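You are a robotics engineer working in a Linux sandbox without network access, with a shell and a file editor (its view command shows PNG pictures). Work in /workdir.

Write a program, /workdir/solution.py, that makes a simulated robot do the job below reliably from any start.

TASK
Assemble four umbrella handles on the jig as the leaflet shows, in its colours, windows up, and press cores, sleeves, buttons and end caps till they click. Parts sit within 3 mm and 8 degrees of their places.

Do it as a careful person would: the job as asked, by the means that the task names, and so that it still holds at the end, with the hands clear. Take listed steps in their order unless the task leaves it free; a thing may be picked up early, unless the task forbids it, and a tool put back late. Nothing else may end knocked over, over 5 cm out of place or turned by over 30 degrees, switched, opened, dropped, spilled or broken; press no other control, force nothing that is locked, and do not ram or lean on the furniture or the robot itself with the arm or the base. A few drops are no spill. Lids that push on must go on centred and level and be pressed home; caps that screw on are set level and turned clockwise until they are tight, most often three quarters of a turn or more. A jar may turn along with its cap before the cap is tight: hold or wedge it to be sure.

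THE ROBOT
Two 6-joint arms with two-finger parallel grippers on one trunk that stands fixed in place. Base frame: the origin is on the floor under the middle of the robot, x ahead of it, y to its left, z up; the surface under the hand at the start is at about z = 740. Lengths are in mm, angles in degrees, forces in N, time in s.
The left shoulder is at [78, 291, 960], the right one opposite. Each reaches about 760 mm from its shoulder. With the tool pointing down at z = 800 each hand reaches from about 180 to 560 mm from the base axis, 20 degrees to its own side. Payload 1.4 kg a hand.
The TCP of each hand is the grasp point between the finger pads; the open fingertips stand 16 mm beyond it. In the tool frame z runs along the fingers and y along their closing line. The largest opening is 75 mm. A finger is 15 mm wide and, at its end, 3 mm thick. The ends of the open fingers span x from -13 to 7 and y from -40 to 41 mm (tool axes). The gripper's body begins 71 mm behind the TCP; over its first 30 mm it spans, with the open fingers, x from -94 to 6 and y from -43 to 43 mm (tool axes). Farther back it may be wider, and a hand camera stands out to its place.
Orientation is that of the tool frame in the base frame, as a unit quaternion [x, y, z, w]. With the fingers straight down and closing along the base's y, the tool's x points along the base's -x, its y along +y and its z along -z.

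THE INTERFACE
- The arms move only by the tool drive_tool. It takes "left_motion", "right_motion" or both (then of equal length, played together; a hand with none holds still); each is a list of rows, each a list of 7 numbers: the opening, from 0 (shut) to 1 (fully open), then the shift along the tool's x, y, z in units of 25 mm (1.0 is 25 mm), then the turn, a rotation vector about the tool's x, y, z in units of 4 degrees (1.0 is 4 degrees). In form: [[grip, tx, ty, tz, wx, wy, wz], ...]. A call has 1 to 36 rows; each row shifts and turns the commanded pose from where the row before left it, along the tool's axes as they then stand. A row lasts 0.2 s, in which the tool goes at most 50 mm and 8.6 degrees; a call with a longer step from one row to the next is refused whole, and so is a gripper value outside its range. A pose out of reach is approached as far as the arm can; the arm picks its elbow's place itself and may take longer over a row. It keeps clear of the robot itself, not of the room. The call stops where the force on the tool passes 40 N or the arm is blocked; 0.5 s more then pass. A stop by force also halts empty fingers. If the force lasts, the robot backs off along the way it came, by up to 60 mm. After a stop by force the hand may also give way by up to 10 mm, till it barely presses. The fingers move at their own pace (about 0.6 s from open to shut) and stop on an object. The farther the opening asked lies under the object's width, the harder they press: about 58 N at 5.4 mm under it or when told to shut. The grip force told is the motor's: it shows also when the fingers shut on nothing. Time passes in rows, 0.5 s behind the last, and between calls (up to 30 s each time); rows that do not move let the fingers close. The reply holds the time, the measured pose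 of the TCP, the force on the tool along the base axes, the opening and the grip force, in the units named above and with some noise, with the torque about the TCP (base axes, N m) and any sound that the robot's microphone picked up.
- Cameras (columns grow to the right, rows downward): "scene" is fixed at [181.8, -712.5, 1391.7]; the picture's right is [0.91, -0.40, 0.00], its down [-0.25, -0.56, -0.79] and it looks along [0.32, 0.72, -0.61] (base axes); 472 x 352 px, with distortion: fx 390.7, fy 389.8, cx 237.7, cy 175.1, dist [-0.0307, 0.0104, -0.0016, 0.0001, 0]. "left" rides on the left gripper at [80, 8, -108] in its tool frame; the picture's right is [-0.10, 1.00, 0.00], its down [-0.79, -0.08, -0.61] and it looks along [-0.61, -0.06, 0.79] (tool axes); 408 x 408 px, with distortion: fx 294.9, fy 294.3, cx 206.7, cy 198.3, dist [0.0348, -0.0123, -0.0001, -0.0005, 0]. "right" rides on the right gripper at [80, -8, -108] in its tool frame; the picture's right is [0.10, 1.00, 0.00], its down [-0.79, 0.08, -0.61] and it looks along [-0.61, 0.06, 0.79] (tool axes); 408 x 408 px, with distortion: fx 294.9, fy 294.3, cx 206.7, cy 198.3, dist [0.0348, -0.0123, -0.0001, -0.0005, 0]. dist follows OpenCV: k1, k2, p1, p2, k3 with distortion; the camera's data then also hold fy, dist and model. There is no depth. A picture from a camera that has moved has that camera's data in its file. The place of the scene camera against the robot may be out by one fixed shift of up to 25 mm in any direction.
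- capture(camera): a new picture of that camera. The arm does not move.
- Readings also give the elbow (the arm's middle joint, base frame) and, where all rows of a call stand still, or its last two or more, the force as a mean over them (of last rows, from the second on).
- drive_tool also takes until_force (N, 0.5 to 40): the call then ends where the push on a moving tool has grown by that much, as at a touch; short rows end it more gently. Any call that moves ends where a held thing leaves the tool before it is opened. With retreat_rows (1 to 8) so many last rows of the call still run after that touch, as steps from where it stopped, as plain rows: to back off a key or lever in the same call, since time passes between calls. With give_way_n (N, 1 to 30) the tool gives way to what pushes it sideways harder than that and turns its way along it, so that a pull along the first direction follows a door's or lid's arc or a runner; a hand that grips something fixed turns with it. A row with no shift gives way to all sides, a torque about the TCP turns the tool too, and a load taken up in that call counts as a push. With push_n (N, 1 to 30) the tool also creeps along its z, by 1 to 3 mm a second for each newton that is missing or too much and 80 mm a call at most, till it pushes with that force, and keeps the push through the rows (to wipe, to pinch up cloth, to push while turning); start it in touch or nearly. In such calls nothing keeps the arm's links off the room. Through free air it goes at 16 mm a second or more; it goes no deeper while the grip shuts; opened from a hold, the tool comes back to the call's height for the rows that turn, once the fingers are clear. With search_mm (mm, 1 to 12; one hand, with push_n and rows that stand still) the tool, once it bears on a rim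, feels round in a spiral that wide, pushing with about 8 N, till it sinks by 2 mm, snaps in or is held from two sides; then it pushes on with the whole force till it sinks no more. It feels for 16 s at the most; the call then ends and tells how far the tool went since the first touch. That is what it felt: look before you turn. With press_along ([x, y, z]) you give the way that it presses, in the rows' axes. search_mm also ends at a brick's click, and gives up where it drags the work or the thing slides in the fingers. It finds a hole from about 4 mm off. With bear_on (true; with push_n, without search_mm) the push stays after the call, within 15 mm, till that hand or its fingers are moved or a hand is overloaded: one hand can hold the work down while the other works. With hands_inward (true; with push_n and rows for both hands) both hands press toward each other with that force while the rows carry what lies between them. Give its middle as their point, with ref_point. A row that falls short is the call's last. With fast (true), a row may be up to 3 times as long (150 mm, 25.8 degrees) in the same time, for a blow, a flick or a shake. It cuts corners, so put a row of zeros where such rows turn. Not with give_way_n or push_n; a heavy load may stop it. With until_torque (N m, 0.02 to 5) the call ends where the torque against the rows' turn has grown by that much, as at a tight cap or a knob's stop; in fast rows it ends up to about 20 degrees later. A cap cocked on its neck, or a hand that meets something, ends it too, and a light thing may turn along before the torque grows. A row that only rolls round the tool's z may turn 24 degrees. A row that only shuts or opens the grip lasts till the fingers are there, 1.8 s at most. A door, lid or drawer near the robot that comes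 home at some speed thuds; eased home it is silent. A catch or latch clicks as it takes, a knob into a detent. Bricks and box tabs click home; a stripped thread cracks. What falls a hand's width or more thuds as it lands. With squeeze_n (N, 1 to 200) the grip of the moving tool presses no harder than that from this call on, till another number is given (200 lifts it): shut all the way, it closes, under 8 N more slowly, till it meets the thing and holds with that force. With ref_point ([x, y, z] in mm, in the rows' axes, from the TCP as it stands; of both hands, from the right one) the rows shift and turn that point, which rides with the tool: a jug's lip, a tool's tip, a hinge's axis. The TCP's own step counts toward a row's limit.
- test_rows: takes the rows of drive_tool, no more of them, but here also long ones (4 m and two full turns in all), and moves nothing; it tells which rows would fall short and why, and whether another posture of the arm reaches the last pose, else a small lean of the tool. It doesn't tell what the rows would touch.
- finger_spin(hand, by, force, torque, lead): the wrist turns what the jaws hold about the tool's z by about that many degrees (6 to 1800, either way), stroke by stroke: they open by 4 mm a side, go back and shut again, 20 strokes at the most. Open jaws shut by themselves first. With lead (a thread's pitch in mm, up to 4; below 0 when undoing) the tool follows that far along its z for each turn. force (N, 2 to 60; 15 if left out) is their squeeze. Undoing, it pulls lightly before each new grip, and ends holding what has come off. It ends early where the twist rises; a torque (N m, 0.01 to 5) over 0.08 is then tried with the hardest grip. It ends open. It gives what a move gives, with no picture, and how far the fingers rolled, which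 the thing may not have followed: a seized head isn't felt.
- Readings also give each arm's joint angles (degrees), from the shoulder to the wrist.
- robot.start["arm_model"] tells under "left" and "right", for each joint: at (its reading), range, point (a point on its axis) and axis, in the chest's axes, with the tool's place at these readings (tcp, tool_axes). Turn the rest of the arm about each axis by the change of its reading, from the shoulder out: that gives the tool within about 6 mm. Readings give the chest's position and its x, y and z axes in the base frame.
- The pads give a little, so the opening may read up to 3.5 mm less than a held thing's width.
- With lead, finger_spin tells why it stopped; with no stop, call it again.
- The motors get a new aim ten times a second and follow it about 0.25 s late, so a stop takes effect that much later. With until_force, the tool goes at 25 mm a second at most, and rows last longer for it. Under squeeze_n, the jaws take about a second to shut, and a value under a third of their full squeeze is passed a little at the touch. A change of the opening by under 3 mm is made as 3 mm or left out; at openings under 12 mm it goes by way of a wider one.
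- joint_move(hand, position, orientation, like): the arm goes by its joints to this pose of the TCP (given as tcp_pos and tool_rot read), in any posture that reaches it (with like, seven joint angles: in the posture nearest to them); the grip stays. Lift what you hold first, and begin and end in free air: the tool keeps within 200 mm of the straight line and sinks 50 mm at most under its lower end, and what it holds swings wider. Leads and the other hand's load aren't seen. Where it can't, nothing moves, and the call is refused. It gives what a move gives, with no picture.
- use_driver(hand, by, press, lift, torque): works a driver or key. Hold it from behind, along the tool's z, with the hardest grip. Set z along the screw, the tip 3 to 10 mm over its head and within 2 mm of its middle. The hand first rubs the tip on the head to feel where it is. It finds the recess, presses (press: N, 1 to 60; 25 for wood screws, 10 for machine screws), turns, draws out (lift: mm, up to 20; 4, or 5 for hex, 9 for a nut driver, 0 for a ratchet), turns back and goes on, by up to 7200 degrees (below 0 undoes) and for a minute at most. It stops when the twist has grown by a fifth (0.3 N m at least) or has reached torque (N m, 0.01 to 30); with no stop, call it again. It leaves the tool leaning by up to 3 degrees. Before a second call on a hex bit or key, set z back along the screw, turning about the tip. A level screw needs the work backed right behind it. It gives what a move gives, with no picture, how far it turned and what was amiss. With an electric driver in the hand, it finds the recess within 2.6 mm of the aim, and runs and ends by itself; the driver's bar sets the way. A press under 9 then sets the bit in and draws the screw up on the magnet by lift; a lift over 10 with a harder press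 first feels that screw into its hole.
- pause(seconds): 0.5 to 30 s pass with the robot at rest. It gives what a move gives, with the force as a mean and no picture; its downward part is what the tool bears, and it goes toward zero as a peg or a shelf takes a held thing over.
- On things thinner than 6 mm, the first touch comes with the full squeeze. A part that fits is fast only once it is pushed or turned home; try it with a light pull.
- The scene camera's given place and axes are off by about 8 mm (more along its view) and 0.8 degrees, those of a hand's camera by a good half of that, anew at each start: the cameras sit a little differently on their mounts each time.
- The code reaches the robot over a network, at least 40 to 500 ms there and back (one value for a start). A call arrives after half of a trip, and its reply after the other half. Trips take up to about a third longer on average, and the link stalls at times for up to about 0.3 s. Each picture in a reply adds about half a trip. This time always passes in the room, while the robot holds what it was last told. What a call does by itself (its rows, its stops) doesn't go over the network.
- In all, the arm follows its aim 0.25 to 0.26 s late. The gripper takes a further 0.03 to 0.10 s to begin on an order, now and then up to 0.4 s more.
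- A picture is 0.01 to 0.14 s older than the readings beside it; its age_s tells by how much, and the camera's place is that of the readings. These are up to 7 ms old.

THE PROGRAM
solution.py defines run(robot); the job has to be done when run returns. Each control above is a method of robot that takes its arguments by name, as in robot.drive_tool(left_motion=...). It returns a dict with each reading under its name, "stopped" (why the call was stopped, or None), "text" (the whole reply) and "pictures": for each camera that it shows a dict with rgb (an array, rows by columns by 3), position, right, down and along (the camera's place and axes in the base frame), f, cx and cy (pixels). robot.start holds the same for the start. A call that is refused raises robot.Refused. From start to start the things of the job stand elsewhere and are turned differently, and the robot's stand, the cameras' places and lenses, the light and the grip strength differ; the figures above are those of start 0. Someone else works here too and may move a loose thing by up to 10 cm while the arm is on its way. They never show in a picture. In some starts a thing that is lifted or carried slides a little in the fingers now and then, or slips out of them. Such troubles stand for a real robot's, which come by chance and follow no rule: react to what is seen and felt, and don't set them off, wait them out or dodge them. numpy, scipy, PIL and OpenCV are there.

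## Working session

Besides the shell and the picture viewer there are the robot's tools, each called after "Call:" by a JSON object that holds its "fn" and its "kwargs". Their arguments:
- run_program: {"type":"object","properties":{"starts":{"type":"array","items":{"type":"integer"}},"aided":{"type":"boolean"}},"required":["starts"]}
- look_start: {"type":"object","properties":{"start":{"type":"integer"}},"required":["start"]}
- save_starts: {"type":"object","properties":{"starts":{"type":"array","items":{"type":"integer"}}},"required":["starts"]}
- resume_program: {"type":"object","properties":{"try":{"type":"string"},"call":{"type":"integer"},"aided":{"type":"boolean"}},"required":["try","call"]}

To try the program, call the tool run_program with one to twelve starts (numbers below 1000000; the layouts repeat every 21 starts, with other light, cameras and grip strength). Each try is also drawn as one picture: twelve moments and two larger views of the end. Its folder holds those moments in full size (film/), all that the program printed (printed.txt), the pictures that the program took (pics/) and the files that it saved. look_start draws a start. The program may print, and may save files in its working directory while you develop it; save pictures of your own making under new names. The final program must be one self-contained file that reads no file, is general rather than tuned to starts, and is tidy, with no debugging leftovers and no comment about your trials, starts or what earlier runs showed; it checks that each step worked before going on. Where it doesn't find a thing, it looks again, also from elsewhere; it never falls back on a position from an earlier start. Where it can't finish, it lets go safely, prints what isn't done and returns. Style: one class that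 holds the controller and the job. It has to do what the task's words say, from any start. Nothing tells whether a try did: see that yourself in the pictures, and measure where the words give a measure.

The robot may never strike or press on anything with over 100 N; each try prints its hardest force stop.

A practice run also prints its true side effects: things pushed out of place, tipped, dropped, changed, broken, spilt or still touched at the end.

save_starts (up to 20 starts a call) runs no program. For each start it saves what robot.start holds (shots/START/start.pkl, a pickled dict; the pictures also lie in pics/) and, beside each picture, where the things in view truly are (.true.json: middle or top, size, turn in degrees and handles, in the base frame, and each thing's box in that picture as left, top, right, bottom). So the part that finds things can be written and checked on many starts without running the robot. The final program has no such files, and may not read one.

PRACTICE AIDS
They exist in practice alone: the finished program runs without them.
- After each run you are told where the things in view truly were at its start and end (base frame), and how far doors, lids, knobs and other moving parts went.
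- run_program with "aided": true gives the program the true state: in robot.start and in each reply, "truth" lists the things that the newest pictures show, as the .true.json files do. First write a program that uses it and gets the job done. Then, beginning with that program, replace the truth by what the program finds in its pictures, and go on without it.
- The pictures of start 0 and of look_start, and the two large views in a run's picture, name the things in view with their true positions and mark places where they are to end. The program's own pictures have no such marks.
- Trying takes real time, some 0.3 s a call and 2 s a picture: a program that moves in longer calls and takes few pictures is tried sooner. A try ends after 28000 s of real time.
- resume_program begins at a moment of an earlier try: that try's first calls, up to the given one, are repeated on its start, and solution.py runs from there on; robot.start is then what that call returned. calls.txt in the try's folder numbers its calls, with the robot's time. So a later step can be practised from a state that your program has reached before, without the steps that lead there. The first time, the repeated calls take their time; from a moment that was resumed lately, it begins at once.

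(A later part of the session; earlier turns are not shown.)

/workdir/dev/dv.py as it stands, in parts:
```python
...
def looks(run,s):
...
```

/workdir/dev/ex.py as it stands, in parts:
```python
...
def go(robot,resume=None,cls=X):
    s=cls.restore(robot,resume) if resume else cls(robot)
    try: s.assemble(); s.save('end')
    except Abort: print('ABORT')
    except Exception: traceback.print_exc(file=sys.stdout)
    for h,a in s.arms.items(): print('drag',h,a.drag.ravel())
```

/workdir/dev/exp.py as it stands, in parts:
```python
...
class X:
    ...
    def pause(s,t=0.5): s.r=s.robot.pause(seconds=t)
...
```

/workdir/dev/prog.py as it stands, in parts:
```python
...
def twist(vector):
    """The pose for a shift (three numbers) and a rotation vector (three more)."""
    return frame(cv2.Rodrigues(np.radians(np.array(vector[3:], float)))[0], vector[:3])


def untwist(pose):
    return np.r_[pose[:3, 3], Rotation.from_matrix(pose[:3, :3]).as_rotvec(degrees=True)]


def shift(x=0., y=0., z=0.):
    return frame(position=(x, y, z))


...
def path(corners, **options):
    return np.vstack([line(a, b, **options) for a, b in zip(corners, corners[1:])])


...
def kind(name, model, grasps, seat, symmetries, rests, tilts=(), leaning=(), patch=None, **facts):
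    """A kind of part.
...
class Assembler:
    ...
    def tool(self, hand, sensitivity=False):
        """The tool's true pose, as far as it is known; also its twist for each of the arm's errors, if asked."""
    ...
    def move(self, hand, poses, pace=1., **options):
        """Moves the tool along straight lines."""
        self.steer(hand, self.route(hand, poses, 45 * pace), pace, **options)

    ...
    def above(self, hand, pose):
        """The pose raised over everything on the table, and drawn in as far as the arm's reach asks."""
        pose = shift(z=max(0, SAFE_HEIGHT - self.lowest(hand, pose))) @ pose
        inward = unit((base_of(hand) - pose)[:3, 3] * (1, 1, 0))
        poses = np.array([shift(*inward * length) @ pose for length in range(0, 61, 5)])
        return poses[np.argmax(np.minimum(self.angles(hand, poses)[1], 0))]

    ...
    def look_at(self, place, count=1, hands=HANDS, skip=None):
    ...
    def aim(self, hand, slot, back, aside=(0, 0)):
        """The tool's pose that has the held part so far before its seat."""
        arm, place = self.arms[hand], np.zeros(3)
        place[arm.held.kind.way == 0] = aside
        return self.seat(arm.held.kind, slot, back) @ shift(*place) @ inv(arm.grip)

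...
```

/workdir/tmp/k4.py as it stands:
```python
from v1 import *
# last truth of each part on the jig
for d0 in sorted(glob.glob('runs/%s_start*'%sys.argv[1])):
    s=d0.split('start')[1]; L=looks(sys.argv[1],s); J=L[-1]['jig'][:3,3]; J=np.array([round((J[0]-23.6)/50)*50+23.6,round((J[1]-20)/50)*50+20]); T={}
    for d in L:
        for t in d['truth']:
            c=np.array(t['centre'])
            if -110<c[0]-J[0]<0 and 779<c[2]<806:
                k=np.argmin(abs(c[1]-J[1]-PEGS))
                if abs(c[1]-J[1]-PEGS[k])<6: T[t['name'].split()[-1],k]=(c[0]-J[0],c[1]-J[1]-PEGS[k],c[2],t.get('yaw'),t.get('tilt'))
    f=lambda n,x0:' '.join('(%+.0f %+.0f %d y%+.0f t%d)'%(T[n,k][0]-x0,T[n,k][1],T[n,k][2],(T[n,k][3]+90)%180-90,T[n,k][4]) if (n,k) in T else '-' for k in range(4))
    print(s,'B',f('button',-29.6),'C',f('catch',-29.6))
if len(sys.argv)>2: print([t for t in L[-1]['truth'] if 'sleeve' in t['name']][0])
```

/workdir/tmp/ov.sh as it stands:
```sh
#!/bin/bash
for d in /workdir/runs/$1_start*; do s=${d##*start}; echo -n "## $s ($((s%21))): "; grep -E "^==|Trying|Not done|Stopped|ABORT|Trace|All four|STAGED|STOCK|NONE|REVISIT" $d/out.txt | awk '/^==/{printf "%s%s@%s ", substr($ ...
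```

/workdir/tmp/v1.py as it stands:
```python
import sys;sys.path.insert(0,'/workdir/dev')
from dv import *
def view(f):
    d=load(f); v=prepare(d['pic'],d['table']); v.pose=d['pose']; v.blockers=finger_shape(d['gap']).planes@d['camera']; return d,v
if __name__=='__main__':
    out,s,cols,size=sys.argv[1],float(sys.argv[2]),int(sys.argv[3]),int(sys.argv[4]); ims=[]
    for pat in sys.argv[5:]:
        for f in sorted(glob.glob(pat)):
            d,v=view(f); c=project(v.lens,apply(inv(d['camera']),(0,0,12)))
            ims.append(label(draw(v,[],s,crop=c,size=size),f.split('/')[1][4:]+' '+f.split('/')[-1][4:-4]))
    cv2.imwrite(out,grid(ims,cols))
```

Call:
{"fn": "run_program", "kwargs": {"starts": [94,114,105,130,95,85,86,89,97,98,100,102], "aided": true}}

```text
start 94: the program ran to its end; ended at 1872 s after 1208 calls; force stops 0; side effects: none; picture: runs/041_start94/film.png
truly, at the start (base frame, mm): beige catch middle [274.0, -112.0, 753.0], turned -23.0 degrees; beige catch middle [359.0, 10.0, 753.0], turned -170.0 degrees; beige catch middle [269.0, -12.0, 753.0], turned -131.0 degrees; sprung core middle [359.0, -147.0, 767.0], turned -180.0 degrees; sprung core middle [359.0, -209.0, 767.0], turned 180.0 degrees; sprung core middle [359.0, -271.0, 767.0], turned -180.0 degrees; sprung core middle [359.0, -333.0, 767.0], turned -180.0 degrees; black grip sleeve middle [307.0, 282.0, 770.0], turned 179.0 degrees; blue grip sleeve middle [309.0, 406.0, 770.0], turned 179.0 degrees; pink grip sleeve middle [308.0, 344.0, 770.0], turned 179.0 degrees; teal grip sleeve middle [307.0, 220.0, 770.0], turned 179.0 degrees; red button middle [450.0, -393.0, 744.0], turned 118.0 degrees; white button middle [409.0, -175.0, 744.0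], turned 31.0 degrees; black button middle [556.0, -207.0, 744.0], turned 166.0 degrees; yellow button middle [306.0, -226.0, 744.0], turned -19.0 degrees; end cap middle [492.0, 382.0, 770.0], turned -176.0 degrees
truly, at the end (base frame, mm): blue grip sleeve middle [468.0, 110.0, 782.0], turned 172.0 degrees; pink grip sleeve middle [468.0, 30.0, 782.0], turned 112.0 degrees; teal grip sleeve middle [468.0, -50.0, 782.0], turned 107.0 degrees; black button middle [494.0, 29.0, 803.0], turned -180.0 degrees; yellow button middle [495.0, -50.0, 803.0], turned 0.0 degrees; end cap middle [425.0, 30.0, 782.0], turned -100.0 degrees; end cap middle [425.0, -50.0, 782.0], turned 95.0 degrees; end cap middle [425.0, 110.0, 782.0], turned 94.0 degrees; sleeve holder middle [310.0, 313.0, 747.0], turned -91.0 degrees; core holder middle [360.0, -240.0, 750.0], turned -90.0 degrees; ring holder middle [470.0, -240.0, 751.0], turned -90.0 degrees

start 114: the program ran to its end; ended at 2240 s after 1458 calls; force stops 1, the hardest at 40 N; side effects: none; picture: runs/041_start114/film.png
truly, at the start (base frame, mm): beige catch middle [601.0, -188.0, 753.0], turned -85.0 degrees; beige catch middle [339.0, 101.0, 753.0], turned -40.0 degrees; beige catch middle [271.0, 140.0, 753.0], turned -96.0 degrees; beige catch middle [480.0, -258.0, 751.0], turned 93.0 degrees; sprung core middle [260.0, -118.0, 767.0], turned -176.0 degrees; sprung core middle [264.0, -180.0, 767.0], turned -176.0 degrees; sprung core middle [269.0, -242.0, 767.0], turned -176.0 degrees; sprung core middle [273.0, -304.0, 767.0], turned -176.0 degrees; black grip sleeve middle [309.0, 277.0, 770.0], turned -176.0 degrees; blue grip sleeve middle [301.0, 401.0, 770.0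], turned -176.0 degrees; pink grip sleeve middle [305.0, 339.0, 770.0], turned -176.0 degrees; teal grip sleeve middle [313.0, 215.0, 770.0], turned -176.0 degrees; red button middle [468.0, -412.0, 744.0], turned -46.0 degrees; white button middle [354.0, -323.0, 748.0], turned 31.0 degrees; black button middle [278.0, -412.0, 744.0], turned 3.0 degrees; yellow button middle [401.0, -402.0, 744.0], turned 170.0 degrees
truly, at the end (base frame, mm): black grip sleeve middle [418.0, 190.0, 782.0], turned 97.0 degrees; blue grip sleeve middle [418.0, 110.0, 782.0], turned -103.0 degrees; pink grip sleeve middle [418.0, 30.0, 782.0], turned -97.0 degrees; teal grip sleeve middle [418.0, -50.0, 782.0], turned -97.0 degrees; black button middle [445.0, 29.0, 803.0], turned 180.0 degrees; yellow button middle [445.0, -50.0, 803.0], turned 179.0 degrees; end cap middle [375.0, -50.0, 782.0], turned -113.0 degrees; end cap middle [375.0, 190.0, 782.0], turned -90.0 degrees; end cap middle [375.0, 30.0, 782.0], turned -127.0 degrees; end cap middle [375.0, 110.0, 782.0], turned 141.0 degrees; sleeve holder middle [310.0, 314.0, 747.0], turned -87.0 degrees; cap holder middle [466.0, 398.0, 749.0], turned -102.0 degrees; core holder middle [268.0, -211.0, 750.0], turned -86.0 degrees; ring holder middle [411.0, -229.0, 751.0], turned -88.0 degrees

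start 105: the program ran to its end; ended at 1867 s after 1243 calls; force stops 0; side effects: none; picture: runs/041_start105/film.png
truly, at the start (base frame, mm): beige catch middle [616.0, 19.0, 753.0], turned 52.0 degrees; beige catch middle [355.0, -44.0, 753.0], turned -135.0 degrees; beige catch middle [635.0, -330.0, 753.0], turned -26.0 degrees; beige catch middle [497.0, 8.0, 761.0], turned 150.0 degrees; sprung core middle [351.0, -144.0, 767.0], turned 177.0 degrees; sprung core middle [348.0, -206.0, 767.0], turned 177.0 degrees; sprung core middle [345.0, -268.0, 767.0], turned 177.0 degrees; sprung core middle [341.0, -330.0, 767.0], turned 177.0 degrees; black grip sleeve middle [336.0, 396.0, 770.0], turned 167.0 degrees; blue grip sleeve middle [363.0, 517.0, 770.0], turned 167.0 degrees; pink grip sleeve middle [349.0, 456.0, 770.0], turned 167.0 degrees; teal grip sleeve middle [322.0, 335.0, 770.0], turned 167.0 degrees; red button middle [415.0, -322.0, 744.0], turned -58.0 degrees; white button middle [357.0, -4.0, 744.0], turned 171.0 degrees; black button middle [412.0, -166.0, 744.0], turned 124.0 degrees; yellow button middle [431.0, 58.0, 744.0], turned -56.0 degrees
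truly, at the end (base frame, mm): blue grip sleeve middle [468.0, 110.0, 782.0], turned 158.0 degrees; pink grip sleeve middle [468.0, 30.0, 782.0], turned -110.0 degrees; teal grip sleeve middle [468.0, -50.0, 782.0], turned 173.0 degrees; black button middle [495.0, 29.0, 803.0], turned -180.0 degrees; yellow button middle [494.0, -49.0, 803.0], turned -180.0 degrees; end cap middle [425.0, -50.0, 782.0], turned -97.0 degrees; end cap middle [425.0, 30.0, 782.0], turned -110.0 degrees; core holder middle [347.0, -237.0, 750.0], turned -93.0 degrees; ring holder middle [477.0, -258.0, 751.0], turned -90.0 degrees; cap holder middle [587.0, 294.0, 749.0], turned -85.0 degrees

start 130: the program ran to its end; ended at 1840 s after 1266 calls; force stops 0; side effects: none; picture: runs/041_start130/film.png
truly, at the start (base frame, mm): beige catch middle [548.0, -164.0, 753.0], turned 136.0 degrees; beige catch middle [387.0, 60.0, 753.0], turned 89.0 degrees; beige catch middle [381.0, 100.0, 753.0], turned -85.0 degrees; beige catch middle [417.0, -142.0, 753.0], turned -119.0 degrees; sprung core middle [319.0, -155.0, 767.0], turned 175.0 degrees; sprung core middle [314.0, -217.0, 767.0], turned 175.0 degrees; sprung core middle [309.0, -278.0, 767.0], turned 175.0 degrees; sprung core middle [304.0, -340.0, 767.0], turned 175.0 degrees; black grip sleeve middle [344.0, 269.0, 770.0], turned -165.0 degrees; blue grip sleeve middle [312.0, 389.0, 770.0], turned -165.0 degrees; pink grip sleeve middle [328.0, 329.0, 770.0], turned -165.0 degrees; teal grip sleeve middle [360.0, 209.0, 770.0], turned -165.0 degrees; red button middle [525.0, -363.0, 746.0], turned -176.0 degrees; white button middle [288.0, -401.0, 744.0], turned 178.0 degrees; black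 button middle [512.0, -63.0, 752.0], turned -27.0 degrees; yellow button middle [460.0, -263.0, 754.0], turned 58.0 degrees
truly, at the end (base frame, mm): black grip sleeve middle [468.0, 140.0, 782.0], turned 97.0 degrees; blue grip sleeve middle [468.0, 60.0, 782.0], turned 103.0 degrees; pink grip sleeve middle [468.0, -20.0, 782.0], turned 112.0 degrees; teal grip sleeve middle [468.0, -100.0, 782.0], turned 101.0 degrees; black button middle [495.0, -20.0, 803.0], turned 180.0 degrees; yellow button middle [495.0, -101.0, 803.0], turned 180.0 degrees; end cap middle [425.0, -20.0, 782.0], turned 109.0 degrees; end cap middle [425.0, 140.0, 782.0], turned -97.0 degrees; end cap middle [425.0, 60.0, 782.0], turned 96.0 degrees; end cap middle [425.0, -100.0, 782.0], turned -156.0 degrees; sleeve holder middle [338.0, 300.0, 747.0], turned -75.0 degrees; core holder middle [312.0, -247.0, 750.0], turned -95.0 degrees; ring holder middle [463.0, -325.0, 751.0], turned -89.0 degrees

start 95: the program ran to its end; ended at 2071 s after 1266 calls; force stops 0; side effects: none; picture: runs/041_start95/film.png
truly, at the start (base frame, mm): beige catch middle [379.0, -39.0, 753.0], turned -162.0 degrees; beige catch middle [445.0, -53.0, 753.0], turned -90.0 degrees; beige catch middle [323.0, -248.0, 753.0], turned 164.0 degrees; beige catch middle [331.0, -26.0, 753.0], turned -180.0 degrees; sprung core middle [393.0, -134.0, 767.0], turned -175.0 degrees; sprung core middle [398.0, -196.0, 767.0], turned -175.0 degrees; sprung core middle [404.0, -258.0, 767.0], turned -175.0 degrees; sprung core middle [410.0, -319.0, 767.0], turned -175.0 degrees; black grip sleeve middle [365.0, 258.0, 770.0], turned 179.0 degrees; blue grip sleeve middle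 [366.0, 382.0, 770.0], turned 179.0 degrees; pink grip sleeve middle [365.0, 320.0, 770.0], turned 179.0 degrees; teal grip sleeve middle [364.0, 196.0, 770.0], turned 179.0 degrees; red button middle [573.0, -370.0, 744.0], turned 106.0 degrees; white button middle [633.0, -338.0, 744.0], turned -78.0 degrees; black button middle [330.0, 98.0, 744.0], turned -39.0 degrees; yellow button middle [485.0, -83.0, 744.0], turned 27.0 degrees
truly, at the end (base frame, mm): black grip sleeve middle [518.0, 190.0, 782.0], turned 116.0 degrees; blue grip sleeve middle [518.0, 110.0, 782.0], turned -116.0 degrees; pink grip sleeve middle [518.0, 30.0, 782.0], turned -147.0 degrees; teal grip sleeve middle [518.0, -50.0, 782.0], turned -112.0 degrees; red button middle [544.0, 189.0, 803.0], turned -179.0 degrees; white button middle [544.0, 110.0, 803.0], turned 0.0 degrees; yellow button middle [545.0, -51.0, 803.0], turned 180.0 degrees; end cap middle [475.0, 30.0, 782.0], turned 96.0 degrees; end cap middle [475.0, 190.0, 782.0], turned -90.0 degrees; end cap middle [475.0, -50.0, 782.0], turned 96.0 degrees; end cap middle [475.0, 110.0, 782.0], turned -94.0 degrees; sleeve holder middle [367.0, 289.0, 747.0], turned -91.0 degrees; cap holder middle [505.0, 405.0, 749.0], turned -96.0 degrees; core holder middle [402.0, -227.0, 750.0], turned -85.0 degrees; ring holder middle [520.0, -240.0, 751.0], turned -90.0 degrees

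start 85: the program ran to its end; ended at 1685 s after 1031 calls; force stops 0; side effects: none; picture: runs/041_start85/film.png
truly, at the start (base frame, mm): beige catch middle [588.0, -144.0, 753.0], turned 40.0 degrees; beige catch middle [533.0, -87.0, 753.0], turned 83.0 degrees; beige catch middle [398.0, -38.0, 753.0], turned -128.0 degrees; beige catch middle [402.0, 122.0, 753.0], turned -38.0 degrees; sprung core middle [360.0, -104.0, 767.0], turned -179.0 degrees; sprung core middle [361.0, -166.0, 767.0], turned -179.0 degrees; sprung core middle [362.0, -228.0, 767.0], turned -179.0 degrees; sprung core middle [363.0, -290.0, 767.0], turned -179.0 degrees; black grip sleeve middle [365.0, 267.0, 770.0], turned -178.0 degrees; blue grip sleeve middle [361.0, 391.0, 770.0], turned -178.0 degrees; pink grip sleeve middle [363.0, 329.0, 770.0], turned -178.0 degrees; teal grip sleeve middle [367.0, 205.0, 770.0], turned -178.0 degrees; red button middle [581.0, 18.0, 744.0], turned 13.0 degrees; white button middle [296.0, -248.0, 744.0], turned 32.0 degrees; yellow button middle [571.0, -297.0, 744.0], turned 143.0 degrees; end cap middle [520.0, 375.0, 770.0], turned -152.0 degrees
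truly, at the end (base frame, mm): blue grip sleeve middle [468.0, 160.0, 782.0], turned 110.0 degrees; pink grip sleeve middle [468.0, 80.0, 782.0], turned 139.0 degrees; teal grip sleeve middle [468.0, 0.0, 782.0], turned 108.0 degrees; black button middle [495.0, 79.0, 803.0], turned 0.0 degrees; yellow button middle [494.0, 0.0, 803.0], turned 179.0 degrees; end cap middle [425.0, 0.0, 782.0], turned -95.0 degrees; end cap middle [425.0, 80.0, 782.0], turned 98.0 degrees; sleeve holder middle [367.0, 297.0, 747.0], turned -88.0 degrees; core holder middle [362.0, -197.0, 750.0], turned -89.0 degrees; ring holder middle [470.0, -190.0, 751.0], turned -90.0 degrees

start 86: the program ran to its end; ended at 1506 s after 1073 calls; force stops 0; side effects: none; picture: runs/041_start86/film.png
truly, at the start (base frame, mm): beige catch middle [322.0, 145.0, 753.0], turned 174.0 degrees; beige catch middle [459.0, 314.0, 753.0], turned -30.0 degrees; beige catch middle [357.0, -399.0, 753.0], turned -108.0 degrees; beige catch middle [276.0, -138.0, 753.0], turned 50.0 degrees; sprung core middle [359.0, -97.0, 767.0], turned 180.0 degrees; sprung core middle [359.0, -159.0, 767.0], turned -180.0 degrees; sprung core middle [359.0, -221.0, 767.0], turned 180.0 degrees; sprung core middle [359.0, -283.0, 767.0], turned 180.0 degrees; black grip sleeve middle [356.0, 423.0, 770.0], turned -173.0 degrees; blue grip sleeve middle [340.0, 546.0, 770.0], turned -173.0 degrees; pink grip sleeve middle [348.0, 484.0, 770.0], turned -173.0 degrees; teal grip sleeve middle [364.0, 362.0, 770.0], turned -173.0 degrees; red button middle [455.0, -147.0, 748.0], turned -66.0 degrees; white button middle [425.0, -346.0, 744.0], turned 71.0 degrees; black button middle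 [310.0, -46.0, 744.0], turned -22.0 degrees; yellow button middle [275.0, -289.0, 744.0], turned 82.0 degrees
truly, at the end (base frame, mm): black grip sleeve middle [468.0, 240.0, 782.0], turned 107.0 degrees; blue grip sleeve middle [468.0, 160.0, 782.0], turned -169.0 degrees; pink grip sleeve middle [468.0, 80.0, 782.0], turned 100.0 degrees; teal grip sleeve middle [468.0, 0.0, 782.0], turned -93.0 degrees; red button middle [495.0, 239.0, 803.0], turned 180.0 degrees; white button middle [495.0, 160.0, 803.0], turned 179.0 degrees; black button middle [494.0, 79.0, 803.0], turned 1.0 degrees; yellow button middle [495.0, -1.0, 803.0], turned 180.0 degrees; end cap middle [425.0, 160.0, 782.0], turned 93.0 degrees; end cap middle [425.0, 240.0, 782.0], turned -90.0 degrees; end cap middle [425.0, 80.0, 782.0], turned -94.0 degrees; end cap middle [425.0, 0.0, 782.0], turned 115.0 degrees; sleeve holder middle [354.0, 454.0, 747.0], turned -83.0 degrees; core holder middle [360.0, -190.0, 750.0], turned -90.0 degrees; cap holder middle [567.0, 421.0, 749.0], turned -76.0 degrees; ring holder middle [505.0, -188.0, 751.0], turned -96.0 degrees

start 89: the program ran to its end; ended at 1734 s after 1080 calls; force stops 0; side effects: none; picture: runs/041_start89/film.png
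truly, at the start (base frame, mm): beige catch middle [516.0, -522.0, 753.0], turned 135.0 degrees; beige catch middle [381.0, 54.0, 753.0], turned -46.0 degrees; beige catch middle [278.0, -174.0, 753.0], turned -102.0 degrees; beige catch middle [283.0, -345.0, 753.0], turned -145.0 degrees; sprung core middle [359.0, -197.0, 767.0], turned 180.0 degrees; sprung core middle [359.0, -259.0, 767.0], turned -180.0 degrees; sprung core middle [359.0, -321.0, 767.0], turned 180.0 degrees; sprung core middle [359.0, -383.0, 767.0], turned 180.0 degrees; black grip sleeve middle [346.0, 309.0, 770.0], turned 175.0 degrees; pink grip sleeve middle [351.0, 371.0, 770.0], turned 175.0 degrees; teal grip sleeve middle [341.0, 248.0, 770.0], turned 175.0 degrees; red button middle [477.0, -400.0, 754.0], turned -56.0 degrees; white button middle [320.0, -132.0, 744.0], turned -139.0 degrees; black button middle [256.0, -261.0, 744.0], turned -48.0 degrees; yellow button middle [566.0, -299.0, 744.0], turned -36.0 degrees; end cap middle [480.0, 294.0, 770.0], turned -137.0 degrees
truly, at the end (base frame, mm): blue grip sleeve middle [468.0, 60.0, 782.0], turned -153.0 degrees; pink grip sleeve middle [468.0, -20.0, 782.0], turned -148.0 degrees; teal grip sleeve middle [468.0, -100.0, 782.0], turned 107.0 degrees; black button middle [495.0, -21.0, 803.0], turned 0.0 degrees; yellow button middle [494.0, -101.0, 803.0], turned 0.0 degrees; end cap middle [425.0, -100.0, 782.0], turned 94.0 degrees; end cap middle [425.0, 60.0, 782.0], turned 108.0 degrees; end cap middle [425.0, -20.0, 782.0], turned 108.0 degrees; sleeve holder middle [351.0, 340.0, 747.0], turned -95.0 degrees; core holder middle [360.0, -290.0, 750.0], turned -90.0 degrees; ring holder middle [479.0,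 -293.0, 751.0], turned -91.0 degrees

start 97: the program ran to its end; ended at 2037 s after 1135 calls; force stops 0; side effects: none; picture: runs/041_start97/film.png
truly, at the start (base frame, mm): beige catch middle [231.0, -44.0, 753.0], turned 32.0 degrees; beige catch middle [275.0, 136.0, 753.0], turned -75.0 degrees; beige catch middle [451.0, 58.0, 761.0], turned -86.0 degrees; beige catch middle [376.0, -72.0, 753.0], turned -36.0 degrees; sprung core middle [306.0, -176.0, 767.0], turned 178.0 degrees; sprung core middle [304.0, -238.0, 767.0], turned 178.0 degrees; sprung core middle [302.0, -300.0, 767.0], turned 178.0 degrees; sprung core middle [299.0, -362.0, 767.0], turned 178.0 degrees; black grip sleeve middle [258.0, 292.0, 770.0], turned 175.0 degrees; blue grip sleeve middle [268.0, 415.0, 770.0], turned 175.0 degrees; pink grip sleeve middle [263.0, 353.0, 770.0], turned 175.0 degrees; teal grip sleeve middle [253.0, 230.0, 770.0], turned 175.0 degrees; red button middle [293.0, -417.0, 744.0], turned -84.0 degrees; white button middle [281.0, -91.0, 744.0], turned -91.0 degrees; black button middle [516.0, -312.0, 744.0], turned -38.0 degrees; yellow button middle [446.0, 140.0, 752.0], turned -21.0 degrees
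truly, at the end (base frame, mm): black grip sleeve middle [418.0, 190.0, 782.0], turned 102.0 degrees; blue grip sleeve middle [418.0, 110.0, 782.0], turned 116.0 degrees; pink grip sleeve middle [418.0, 30.0, 782.0], turned 98.0 degrees; teal grip sleeve middle [418.0, -50.0, 782.0], turned 103.0 degrees; white button middle [444.0, 109.0, 803.0], turned 1.0 degrees; black button middle [443.0, 30.0, 803.0], turned -1.0 degrees; yellow button middle [443.0, -49.0, 803.0], turned -1.0 degrees; end cap middle [375.0, -50.0, 782.0], turned 96.0 degrees; end cap middle [375.0, 30.0, 782.0], turned 96.0 degrees; sleeve holder middle [263.0, 322.0, 747.0], turned -95.0 degrees; core holder middle [304.0, -269.0, 750.0], turned -92.0 degrees; cap holder middle [476.0, 362.0, 749.0], turned -63.0 degrees; ring holder middle [420.0, -240.0, 751.0], turned -90.0 degrees

start 98: the program ran to its end; ended at 2124 s after 1226 calls; force stops 0; side effects: none; picture: runs/041_start98/film.png
truly, at the start (base frame, mm): beige catch middle [501.0, -457.0, 753.0], turned -132.0 degrees; beige catch middle [274.0, -188.0, 753.0], turned 144.0 degrees; beige catch middle [587.0, -23.0, 753.0], turned 151.0 degrees; beige catch middle [395.0, -16.0, 753.0], turned 77.0 degrees; sprung core middle [367.0, -150.0, 767.0], turned 176.0 degrees; sprung core middle [362.0, -212.0, 767.0], turned 176.0 degrees; sprung core middle [357.0, -274.0, 767.0], turned 176.0 degrees; sprung core middle [352.0, -336.0, 767.0], turned 176.0 degrees; black grip sleeve middle [362.0, 336.0, 770.0], turned 176.0 degrees; blue grip sleeve middle [371.0, 459.0, 770.0], turned 176.0 degrees; pink grip sleeve middle [367.0, 397.0, 770.0], turned 176.0 degrees; teal grip sleeve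 middle [358.0, 274.0, 770.0], turned 176.0 degrees; red button middle [526.0, -234.0, 746.0], turned 94.0 degrees; white button middle [279.0, -372.0, 744.0], turned -108.0 degrees; black button middle [559.0, -261.0, 744.0], turned -175.0 degrees; yellow button middle [380.0, -94.0, 744.0], turned 138.0 degrees
truly, at the end (base frame, mm): black grip sleeve middle [468.0, 190.0, 782.0], turned 99.0 degrees; blue grip sleeve middle [468.0, 110.0, 782.0], turned -128.0 degrees; pink grip sleeve middle [468.0, 30.0, 782.0], turned -142.0 degrees; teal grip sleeve middle [468.0, -50.0, 782.0], turned -105.0 degrees; red button middle [494.0, 191.0, 803.0], turned 0.0 degrees; white button middle [493.0, 111.0, 803.0], turned 0.0 degrees; black button middle [494.0, 29.0, 803.0], turned -180.0 degrees; yellow button middle [494.0, -51.0, 803.0], turned 180.0 degrees; end cap middle [425.0, 30.0, 782.0], turned -99.0 degrees; end cap middle [425.0, 190.0, 782.0], turned -156.0 degrees; end cap middle [425.0, -50.0, 782.0], turned -96.0 degrees; end cap middle [425.0, 110.0, 782.0], turned 107.0 degrees; sleeve holder middle [367.0, 366.0, 747.0], turned -94.0 degrees; core holder middle [361.0, -240.0, 750.0], turned -94.0 degrees; cap holder middle [519.0, 411.0, 749.0], turned -77.0 degrees; ring holder middle [470.0, -252.0, 751.0], turned -91.0 degrees

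start 100: the program ran to its end; ended at 1818 s after 1182 calls; force stops 0; side effects: none; picture: runs/041_start100/film.png
truly, at the start (base frame, mm): beige catch middle [256.0, -306.0, 753.0], turned -179.0 degrees; beige catch middle [351.0, 38.0, 753.0], turned -139.0 degrees; beige catch middle [653.0, -191.0, 753.0], turned -67.0 degrees; beige catch middle [486.0, 7.0, 761.0], turned 62.0 degrees; sprung core middle [366.0, -187.0, 767.0], turned 168.0 degrees; sprung core middle [353.0, -248.0, 767.0], turned 168.0 degrees; sprung core middle [340.0, -308.0, 767.0], turned 168.0 degrees; sprung core middle [327.0, -369.0, 767.0], turned 168.0 degrees; black grip sleeve middle [339.0, 281.0, 770.0], turned -165.0 degrees; blue grip sleeve middle [306.0, 401.0, 770.0], turned -165.0 degrees; pink grip sleeve middle [323.0, 341.0, 770.0], turned -165.0 degrees; teal grip sleeve middle [355.0, 221.0, 770.0], turned -165.0 degrees; white button middle [422.0, 2.0, 744.0], turned 103.0 degrees; black button middle [506.0, -428.0, 744.0], turned 103.0 degrees; yellow button middle [542.0, -162.0, 744.0], turned 27.0 degrees; end cap middle [544.0, 414.0, 770.0], turned -137.0 degrees
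truly, at the end (base frame, mm): black grip sleeve middle [468.0, 140.0, 782.0], turned -118.0 degrees; blue grip sleeve middle [468.0, 60.0, 782.0], turned -114.0 degrees; pink grip sleeve middle [468.0, -20.0, 782.0], turned -119.0 degrees; teal grip sleeve middle [468.0, -100.0, 782.0], turned 102.0 degrees; red button middle [494.0, 140.0, 803.0], turned -1.0 degrees; white button middle [495.0, 59.0, 803.0], turned -180.0 degrees; black button middle [494.0, -19.0, 803.0], turned 179.0 degrees; yellow button middle [495.0, -101.0, 803.0], turned 0.0 degrees; end cap middle [425.0, 140.0, 782.0], turned -103.0 degrees; end cap middle [425.0, 60.0, 782.0], turned 98.0 degrees; end cap middle [425.0, -20.0, 782.0], turned -141.0 degrees; end cap middle [425.0, -100.0, 782.0], turned -94.0 degrees; sleeve holder middle [333.0, 312.0, 747.0], turned -75.0 degrees; core holder middle [347.0, -278.0, 750.0], turned -102.0 degrees; ring holder middle [470.0, -290.0, 751.0], turned -90.0 degrees; cap holder middle [560.0, 322.0, 749.0], turned -80.0 degrees

start 102: the program ran to its end; ended at 1692 s after 1201 calls; force stops 0; side effects: none; picture: runs/041_start102/film.png
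truly, at the start (base frame, mm): beige catch middle [374.0, -1.0, 753.0], turned -146.0 degrees; beige catch middle [504.0, 10.0, 761.0], turned 133.0 degrees; beige catch middle [345.0, 62.0, 753.0], turned 130.0 degrees; beige catch middle [368.0, -427.0, 753.0], turned 106.0 degrees; sprung core middle [359.0, -147.0, 767.0], turned 180.0 degrees; sprung core middle [359.0, -209.0, 767.0], turned -180.0 degrees; sprung core middle [359.0, -271.0, 767.0], turned 180.0 degrees; sprung core middle [359.0, -333.0, 767.0], turned 180.0 degrees; black grip sleeve middle [316.0, 285.0, 770.0], turned 179.0 degrees; blue grip sleeve middle [318.0, 409.0, 770.0], turned 179.0 degrees; pink grip sleeve middle [317.0, 347.0, 770.0], turned 179.0 degrees; teal grip sleeve middle [315.0, 223.0, 770.0], turned 179.0 degrees; red button middle [292.0, -285.0, 744.0], turned 146.0 degrees; white button middle [572.0, -374.0, 744.0], turned -33.0 degrees; black button middle [459.0, -317.0, 754.0], turned -12.0 degrees; end cap middle [517.0, 370.0, 770.0], turned 179.0 degrees
truly, at the end (base frame, mm): black grip sleeve middle [468.0, 190.0, 782.0], turned -173.0 degrees; blue grip sleeve middle [468.0, 110.0, 782.0], turned -131.0 degrees; pink grip sleeve middle [468.0, 30.0, 782.0], turned -179.0 degrees; teal grip sleeve middle [468.0, -50.0, 782.0], turned -157.0 degrees; red button middle [495.0, 190.0, 803.0], turned 0.0 degrees; white button middle [495.0, 108.0, 803.0], turned 0.0 degrees; black button middle [493.0, 31.0, 803.0], turned -1.0 degrees; yellow button middle [495.0, -51.0, 803.0], turned 1.0 degrees; end cap middle [425.0, 30.0, 782.0], turned 99.0 degrees; end cap middle [425.0, -50.0, 782.0], turned 123.0 degrees; end cap middle [425.0, 190.0,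 782.0], turned 106.0 degrees; end cap middle [425.0, 110.0, 782.0], turned 95.0 degrees; sleeve holder middle [319.0, 316.0, 747.0], turned -91.0 degrees; core holder middle [360.0, -240.0, 750.0], turned -90.0 degrees; ring holder middle [470.0, -248.0, 751.0], turned -96.0 degrees; cap holder middle [533.0, 397.0, 749.0], turned -124.0 degrees
```

```bash
cd /workdir; cp -r src src_ctx13b; bash tmp/ov.sh 041 | cut -c1-700; python tmp/k4.py 041 | sed 's/ C .*//'
```

```text
## 100 (16): SURVEY cle@78 S S S cor0@150 cor1@192 cor2@232 cor3@270 cat0@312 cat1@347 S cat1@370 cat2@406 S cat2@428 cat3@463 S cat3@487 sle0@528 sle1@567 sle2@613 sle3@662 but0@715 but1@774 but2@831 but3@892 S but3@917 S but3@938 S but3@959 cap0@1021 cap1@1066 cap2@1103 cap3@1142 [All four handles are assem] end@1182 
## 102 (18): SURVEY SURVEY cle@133 S S cor0@183 cor1@220 cor2@267 cor3@307 cat0@346 cat1@411 cat2@451 cat3@498 sle0@533 sle1@589 sle2@634 sle3@675 but0@720 S but0@741 but1@803 but2@871 but3@958 cap0@1027 cap1@1077 cap2@1119 cap3@1159 [All four handles are assem] end@1201 
## 105 (0): SURVEY cle@82 S S S cor0@151 cor1@193 cor2@232 cor3@273 cat0@310 cat1@371 cat2@410 cat3@451 sle0@490 sle1@542 sle2@582 sle3@623 but0@675 S but0@700 S but0@797 S but0@818 but1@877 but2@942 but3@1006 cap0@1075 cap1@1118 cap2@1159 cap3@1200 [All four handles are assem] end@1243 
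## 114 (9): SURVEY cor0@77 cor1@122 cor2@162 cor3@200 [arm met something on its w] cor3@207 cat0@250 cat1@288 cat2@330 [catch is not where it was ] cat2@341 S cat2@364 S cat2@389 S cat2@410 cat3@450 S cat3@474 S cat3@498 sle0@527 [sleeve does not go in] sle0@562 sle1@630 sle2@673 sle3@728 but0@788 S but0@814 but1@871 S but1@897 S but1@999 S but1@1022 S but1@1049 S but1@1069 S but1@1094 but2@1164 S but2@1185 but3@1245 cap0@1307 cap1@1344 cap2@1378 cap3@1422 [All four handles are assem] end@1458 
## 130 (4): SURVEY cle@77 S cor0@105 cor1@152 S cor1@174 cor2@213 cor3@257 cat0@293 cat1@337 cat2@372 cat3@416 sle0@455 sle1@502 sle2@542 sle3@589 but0@632 S but0@655 S but0@680 S but0@786 S but0@809 but1@868 S but1@891 but2@955 but3@1018 S but3@1042 cap0@1111 cap1@1149 cap2@1185 cap3@1229 [All four handles are assem] end@1266 
## 85 (1): SURVEY cle@82 S S cor0@130 cor1@172 cor2@218 cor3@262 cat0@302 cat1@332 cat2@366 cat3@408 sle0@447 sle1@488 sle2@531 sle3@572 but0@612 but1@669 S but1@690 but2@752 but3@810 cap0@876 cap1@916 cap2@957 cap3@992 [All four handles are assem] end@1031 
## 86 (2): SURVEY cor0@80 cor1@137 cor2@177 cor3@222 cat0@262 cat1@295 cat2@330 cat3@360 sle0@394 sle1@444 sle2@487 sle3@527 but0@594 S but0@626 but1@684 S but1@707 but2@768 but3@826 [arm met something on its w] but3@834 cap0@903 cap1@948 cap2@986 cap3@1032 [All four handles are assem] end@1073 
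## 89 (5): SURVEY cor0@82 cor1@142 cor2@185 cor3@227 cat0@277 cat1@309 cat2@350 cat3@395 sle0@437 sle1@480 sle2@519 sle3@565 but0@611 [fingers do not get round t] but0@630 [fingers do not get round t] but0@648 S but0@671 but1@724 but2@786 S but2@808 but3@874 cap0@928 cap1@967 cap2@1004 cap3@1039 [All four handles are assem] end@1080 
## 94 (10): SURVEY cle@80 [fingers missed the catch] cle@100 S cle@113 S cle@135 S cor0@159 cor1@211 cor2@254 cor3@297 cat0@335 [catch is not where it was ] cat0@346 cat1@390 cat2@426 S cat2@447 cat3@487 S cat3@512 sle0@542 sle1@607 sle2@658 sle3@695 but0@737 S but0@758 but1@820 S but1@846 but2@908 but3@976 cap0@1048 cap1@1088 cap2@1130 cap3@1165 [All four handles are assem] end@1208 
## 95 (11): SURVEY cle@78 S cor0@105 cor1@151 S cor1@175 [core is not where it was s] cor1@184 cor2@226 cor3@266 cat0@306 cat1@374 cat2@411 cat3@443 sle0@479 sle1@524 sle2@566 sle3@612 but0@660 S but0@687 but1@745 S but1@773 but2@831 but3@904 S but3@1007 S but3@1030 cap0@1092 cap1@1134 cap2@1172 cap3@1222 [All four handles are assem] end@1266 
## 97 (13): SURVEY cle@80 S [catch is not where it was ] cle@111 S cor0@137 cor1@172 cor2@218 cor3@255 cat0@293 cat1@325 cat2@386 cat3@420 S cat3@442 S cat3@465 sle0@513 sle1@553 sle2@599 sle3@650 but0@696 S but0@719 but1@784 but2@850 but3@915 cap0@976 cap1@1019 cap2@1058 cap3@1096 [All four handles are assem] end@1135 
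## 98 (14): SURVEY cle@80 S cor0@103 cor1@143 cor2@189 cor3@228 cat0@273 cat1@315 S cat1@343 cat2@374 cat3@417 sle0@470 sle1@511 sle2@550 sle3@592 but0@634 S but0@655 S but0@679 S but0@777 S but0@799 but1@860 S but1@881 but2@943 but3@1002 cap0@1066 cap1@1109 cap2@1152 cap3@1189 [All four handles are assem] end@1226 
100 B (-0 +0 803 y-1 t3) (+1 -1 803 y+0 t1) (-0 +1 803 y-1 t4) (+1 -1 803 y+0 t2)
102 B (+1 +0 803 y+0 t1) (+1 -2 803 y+0 t2) (-1 +1 803 y-1 t5) (+1 -1 803 y+1 t1)
105 B (-0 -1 803 y+1 t5) (+1 -1 803 y+0 t0) (+1 -1 803 y+0 t1) (+1 +1 803 y+0 t5)
114 B (-0 +1 803 y+0 t2) (-0 +1 803 y+0 t3) (+1 -1 803 y+0 t0) (+1 +0 803 y-1 t0)
130 B (-0 -1 803 y+0 t1) (-0 -1 803 y+0 t2) (+1 +0 803 y+0 t0) (+1 -1 803 y+0 t0)
85 B (-0 -1 803 y+0 t5) (-0 +1 803 y+0 t2) (+1 -1 803 y+0 t1) (-0 +0 803 y-1 t2)
86 B (+1 -1 803 y+0 t2) (+1 +0 803 y-1 t0) (-0 -1 803 y+1 t4) (+1 -1 803 y+0 t0)
89 B (+1 -1 803 y+0 t1) (+1 +1 803 y+0 t1) (+1 -1 803 y+0 t1) (-0 -1 803 y+0 t1)
94 B (+1 +1 803 y+0 t1) (-1 +1 803 y-1 t5) (-0 -1 803 y+0 t1) (+1 +0 803 y+0 t1)
95 B (-0 -1 803 y+1 t2) (-0 +0 803 y+0 t3) (+1 +0 803 y+1 t1) (+1 -1 803 y+0 t0)
97 B (-0 +1 803 y+0 t2) (-0 -1 803 y+1 t4) (-1 +0 803 y-1 t4) (-1 +1 803 y-1 t0)
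98 B (-0 +1 803 y+0 t1) (-1 +1 803 y+0 t5) (-0 -1 803 y+0 t2) (-0 -1 803 y+0 t0)
```

```bash
cd /workdir && cat > solution.py <<'E'
import sys;sys.path.insert(0,'/workdir/dev')
from ex import *
class Y(X):
    k=0
    def mount(s,h,slot):
        a=s.arms[h]; th=a.held; goal=s.above(h,shift(z=12)@s.aim(h,slot,th.kind.clear)); p=s.above(h,s.tool(h))
        part=(.5,.8,.3,0)[s.k]; s.k+=1
        if part: s.move(h,[p,p@twist(untwist(inv(p)@goal)*part)])
        a.opening=50.; s.move(h,[p@twist(untwist(inv(p)@goal)*(part+.2))]); a.held=None; th.slot=slot
        s.robot.pause(seconds=3); P=s.tool(h)[:3,3]*(1,1,0)+(0,0,750)
        s.look_at(P,2)
        T=[t for t in s.robot.truth if 'end cap' in t['name']]; print('DROPPED',P,[(list(t['centre']),t['yaw'],t['tilt']) for t in T])
        for t in T:
            if s.k==4: s.look_at(np.array(t['centre']),2); print('SEEN',s.robot.n,t['centre'])
def run(robot): go(robot,'/workdir/runs/041_start85/state_0876.pkl',Y)
E
```

```text
(no output)
```

Call:
{"fn": "resume_program", "kwargs": {"try": "041_start85", "call": 876, "aided": true}}

```text
start 85: the program ran to its end; ended at 1637 s after 95 calls; force stops 0; side effects: none; picture: runs/042_start85/film.png
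truly, at the start (base frame, mm): beige catch middle [588.0, -144.0, 753.0], turned 40.0 degrees; beige catch middle [533.0, -87.0, 753.0], turned 83.0 degrees; beige catch middle [398.0, -38.0, 753.0], turned -128.0 degrees; beige catch middle [402.0, 122.0, 753.0], turned -38.0 degrees; sprung core middle [360.0, -104.0, 767.0], turned -179.0 degrees; sprung core middle [361.0, -166.0, 767.0], turned -179.0 degrees; sprung core middle [362.0, -228.0, 767.0], turned -179.0 degrees; sprung core middle [363.0, -290.0, 767.0], turned -179.0 degrees; black grip sleeve middle [365.0, 267.0, 770.0], turned -178.0 degrees; blue grip sleeve middle [361.0, 391.0, 770.0], turned -178.0 degrees; pink grip sleeve middle [363.0, 329.0, 770.0], turned -178.0 degrees; teal grip sleeve middle [367.0, 205.0, 770.0], turned -178.0 degrees; red button middle [581.0, 18.0, 744.0], turned 13.0 degrees; white button middle [296.0, -248.0, 744.0], turned 32.0 degrees; yellow button middle [571.0, -297.0, 744.0], turned 143.0 degrees; end cap middle [520.0, 375.0, 770.0], turned -152.0 degrees
truly, at the end (base frame, mm): black grip sleeve middle [468.0, 240.0, 782.0], turned 96.0 degrees; blue grip sleeve middle [468.0, 160.0, 782.0], turned 102.0 degrees; pink grip sleeve middle [468.0, 80.0, 782.0], turned 123.0 degrees; teal grip sleeve middle [468.0, 0.0, 782.0], turned 101.0 degrees; red button middle [494.0, 240.0, 803.0], turned 0.0 degrees; white button middle [494.0, 161.0, 803.0], turned 0.0 degrees; black button middle [495.0, 79.0, 803.0], turned 0.0 degrees; yellow button middle [494.0, 0.0, 803.0], turned 179.0 degrees; end cap middle [343.0, 215.0, 759.0], turned -37.0 degrees; end cap middle [473.0, 374.0, 752.0], turned -7.0 degrees; end cap middle [525.0, 437.0, 770.0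], turned 84.0 degrees; end cap middle [453.0, 196.0, 768.0], turned 177.0 degrees; sleeve holder middle [367.0, 297.0, 747.0], turned -88.0 degrees; core holder middle [362.0, -197.0, 750.0], turned -89.0 degrees; cap holder middle [523.0, 405.0, 749.0], turned -95.0 degrees; ring holder middle [470.0, -190.0, 751.0], turned -90.0 degrees
```

```bash
cd /workdir && grep -E "DROP|SEEN|^==|Trying|REPLY|Error|File" runs/042*/out.txt | cut -c1-260
```

```text
== cap 0  call 876 t 0 cpu 2 MB 90
   [894] REPLY heard: thud
DROPPED [436.2  317.54 750.  ] []
== cap 1  call 899 t 1495 cpu 4 MB 153
DROPPED [398.24 151.7  750.  ] []
== cap 2  call 920 t 1541 cpu 7 MB 158
DROPPED [452.62 196.13 750.  ] []
== cap 3  call 945 t 1588 cpu 9 MB 166
DROPPED [498.77 346.56 750.  ] []
== end  call 971 t 1637 cpu 11 MB 166
```

View /workdir/runs/042_start85/film.png

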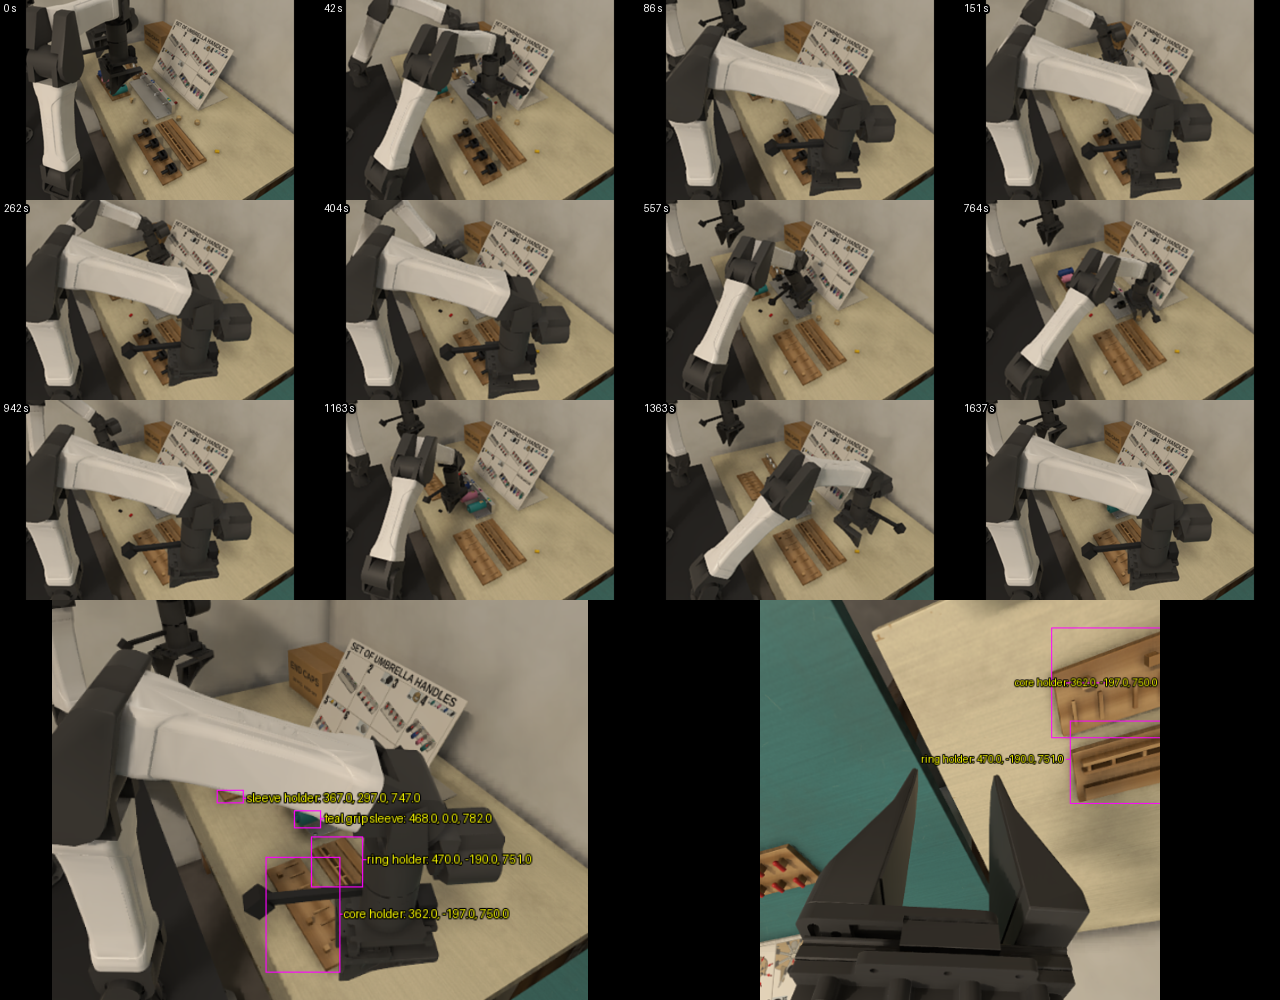

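```bash
cd /workdir && cat tmp/s1.py; cat dev/dv.py | head -60; python - <<'E'
import sys; sys.path.insert(0,'tmp')
from v1 import *
L=looks('042',85); print([(d['n'],len(d['truth'])) for d in L if d['tag']=='look'])
E
```

```text
# usage: run start call[:x,y]...   draws looks with the model of the jig and held part
from v1 import *
run,s=sys.argv[1],int(sys.argv[2]); L=looks(run,s); K=part_kinds(); ims=[]
size=int(os.environ.get('SZ',400)); sc=float(os.environ.get('SC',3)); ov=int(os.environ.get('OV',1))
for a in sys.argv[3:]:
    n=int(a); n=min({d['n'] for d in L},key=lambda m:abs(m-n)); D=[d for d in L if d['n']==n]; d=D[-1]; v=lview(d); items=[]
    loc=[e for e in D if e['tag']=='loc']
    if loc: items.append((inv(loc[-1]['pose'])@loc[-1]['thing'],K[loc[-1]['kind']].shape,(0,255,0)))
    elif d['grip'] is not None: items.append((inv(d['camera'])@d['grip'],K[d['held']].shape,(0,255,0)))
    items.append((inv(d['pose'])@d['jig'],jig_shape(),(0,0,255)))
    c=project(v.lens,items[0][0][:3,3]) if len(items)>1 else project(v.lens,apply(inv(d['camera']),(0,0,40)))
    ims.append(label(draw(v,items if ov else [],sc,crop=c,size=size),'%d %s'%(n,d['h'])))
cv2.imwrite('tmp/o.png',grid(ims,int(os.environ.get('COLS',4))))
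import os; os.environ["OPENBLAS_NUM_THREADS"]="1"
import sys,pickle,glob,inspect,time
from prog import *
cv2.setNumThreads(1)
np.set_printoptions(precision=2,suppress=True,linewidth=200)
def load(f): return pickle.load(open(f,'rb'))
def campose(p): return frame(Rotation.from_matrix(np.c_[p['right'],p['down'],p['along']]).as_matrix(),p['position'])
NOM={'right':twist([80.37,-8.28,-107.76,-30.58,-27.75,81.13]),'left':twist([78.79,7.66,-107.94,-28.45,-31.37,91.8])}
def draw(v,items,s=2,gamma=True,crop=None,size=None):
    im=v.lens['rgb'][:,:,::-1]
    if gamma: im=(255*(im/255.)**.6).astype(np.uint8)
    im=cv2.resize(np.ascontiguousarray(im),None,fx=s,fy=s,interpolation=cv2.INTER_CUBIC)
    for it in items:
        T,m=it[:2]; col=it[2] if len(it)>2 else (0,255,0)
        e=visible(v,T,m,it[3] if len(it)>3 else None)[0]
        for u in project(v.lens,apply(T,e[:,:3])): cv2.circle(im,tuple(np.round(((u+.5)*s-.5)*16).astype(int)),11,col,-1,cv2.LINE_AA,4)
    if size:
        c=project(v.lens,items[0][0][:3,3]) if crop is None else np.array(crop)
        im=cv2.getRectSubPix(im,(size,size),tuple(map(float,c*s)))
    return np.ascontiguousarray(im[::-1,::-1])
def grid(ims,cols):
    H=max(i.shape[0] for i in ims);W=max(i.shape[1] for i in ims);o=np.zeros((H*((len(ims)+cols-1)//cols),W*cols,3),np.uint8)
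    for k,i in enumerate(ims): o[k//cols*H:k//cols*H+i.shape[0],k%cols*W:k%cols*W+i.shape[1]]=i
    return o
def label(im,t): cv2.putText(im,t,(3,13),0,.45,(0,0,0),3); cv2.putText(im,t,(3,13),0,.45,(0,255,255),1); return im
def shapefit(items,build,fixed=(),widths=(2,1.5,1,1,1),sd=1.,par=None):
    """items: dict(v,T,T0,cov,[blk]); optimises poses T and the keyword parameters of build"""
    p0={k:v.default for k,v in inspect.signature(build).parameters.items()}; p0.update(par or {}); par=dict(p0); names=[k for k in par if k not in fixed]; N=len(names)
    for w in widths:
        m=build(**par); ms=[build(**{**par,k:par[k]+1e-3}) for k in names]
        H=np.eye(N)/sd**2; g=np.array([p0[k]-par[k] for k in names])/sd**2; back=[]; allr=[]
        for d in items:
            v,T=d['v'],d['T']; e,ix=visible(v,T,m,d.get('blk'))
            if len(e)<8: continue
            u,n,Jp=outline(v,T,e); r,q=match(v,u,n,w); Js=[]
            for m2 in ms:
                if len(m2.edges)!=len(m.edges): Js.append(0*r); continue
                de=(m2.edges-m.edges)[ix]/1e-3; dirn=(e[:,:3]-m.edges[ix,:3])/np.where(e[:,6:7]==0,1,e[:,6:7])
                Js.append((Jp[:,:3]*(de[:,:3]+dirn*de[:,6:7])).sum(1))
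            Js=np.stack(Js,1); ww=e[:,7]*q/(1+(2*r/w)**2)/(.7*w)**2; I=inv(d['cov'])
            A=Jp.T@(Jp*ww[:,None])+I; B=Jp.T@(Js*ww[:,None]); b=Jp.T@(ww*r)+I@untwist(inv(T)@d['T0'])
            H+=Js.T@(Js*ww[:,None])-B.T@inv(A)@B; g+=Js.T@(ww*r)-B.T@inv(A)@b; back.append((d,A,B,b)); allr.append(np.c_[ix,r,q])
            d['Q']=e[:,7]@(q*np.exp(-.5*(r/.8)**2))/e[:,7].sum()
        s=np.linalg.solve(H,g)
        for k,x in zip(names,s): par[k]+=x
        for d,A,B,b in back: d['T']=d['T']@twist(np.linalg.solve(A,b-B@s))
    print(', '.join('%s=%.2f'%(k,par[k]) for k in par)); print('  sd',np.sqrt(np.diag(inv(H)))); print('  Q',np.percentile([d.get('Q',0) for d in items],[0,10,50,90]))
    return par,np.vstack(allr)
import json
def looks(run,s):
    L=[]
    with open(glob.glob(f'/workdir/runs/{run}_start{s}')[0]+'/looks.pkl','rb') as f:
        while True:
            try: L.append(pickle.load(f)); L[-1]['dir']=f'/workdir/runs/{run}_start{s}'
            except EOFError: break
    P=sorted([f[:-4] for f in glob.glob(L[0]['dir']+'/pics/*.png') if '/000_' not in f],key=lambda f:int(f.split('/')[-1].split('_')[0])); N=sorted({d['n'] for d in L}); P=P[len(P)-len(N):]
    M=dict(zip(N,P))
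    for d in L: d['file']=M[d['n']]
    return L
def lview(d):
[(879, 16), (881, 16), (883, 16), (885, 16), (887, 16), (892, 16), (897, 16), (899, 16), (901, 16), (903, 16), (905, 16), (907, 16), (909, 16), (913, 16), (918, 16), (920, 16), (922, 16), (924, 16), (926, 16), (928, 16), (930, 16), (938, 16), (943, 16), (945, 16), (947, 16), (949, 16), (951, 16), (953, 16), (955, 16), (964, 16), (968, 16), (970, 16)]
```

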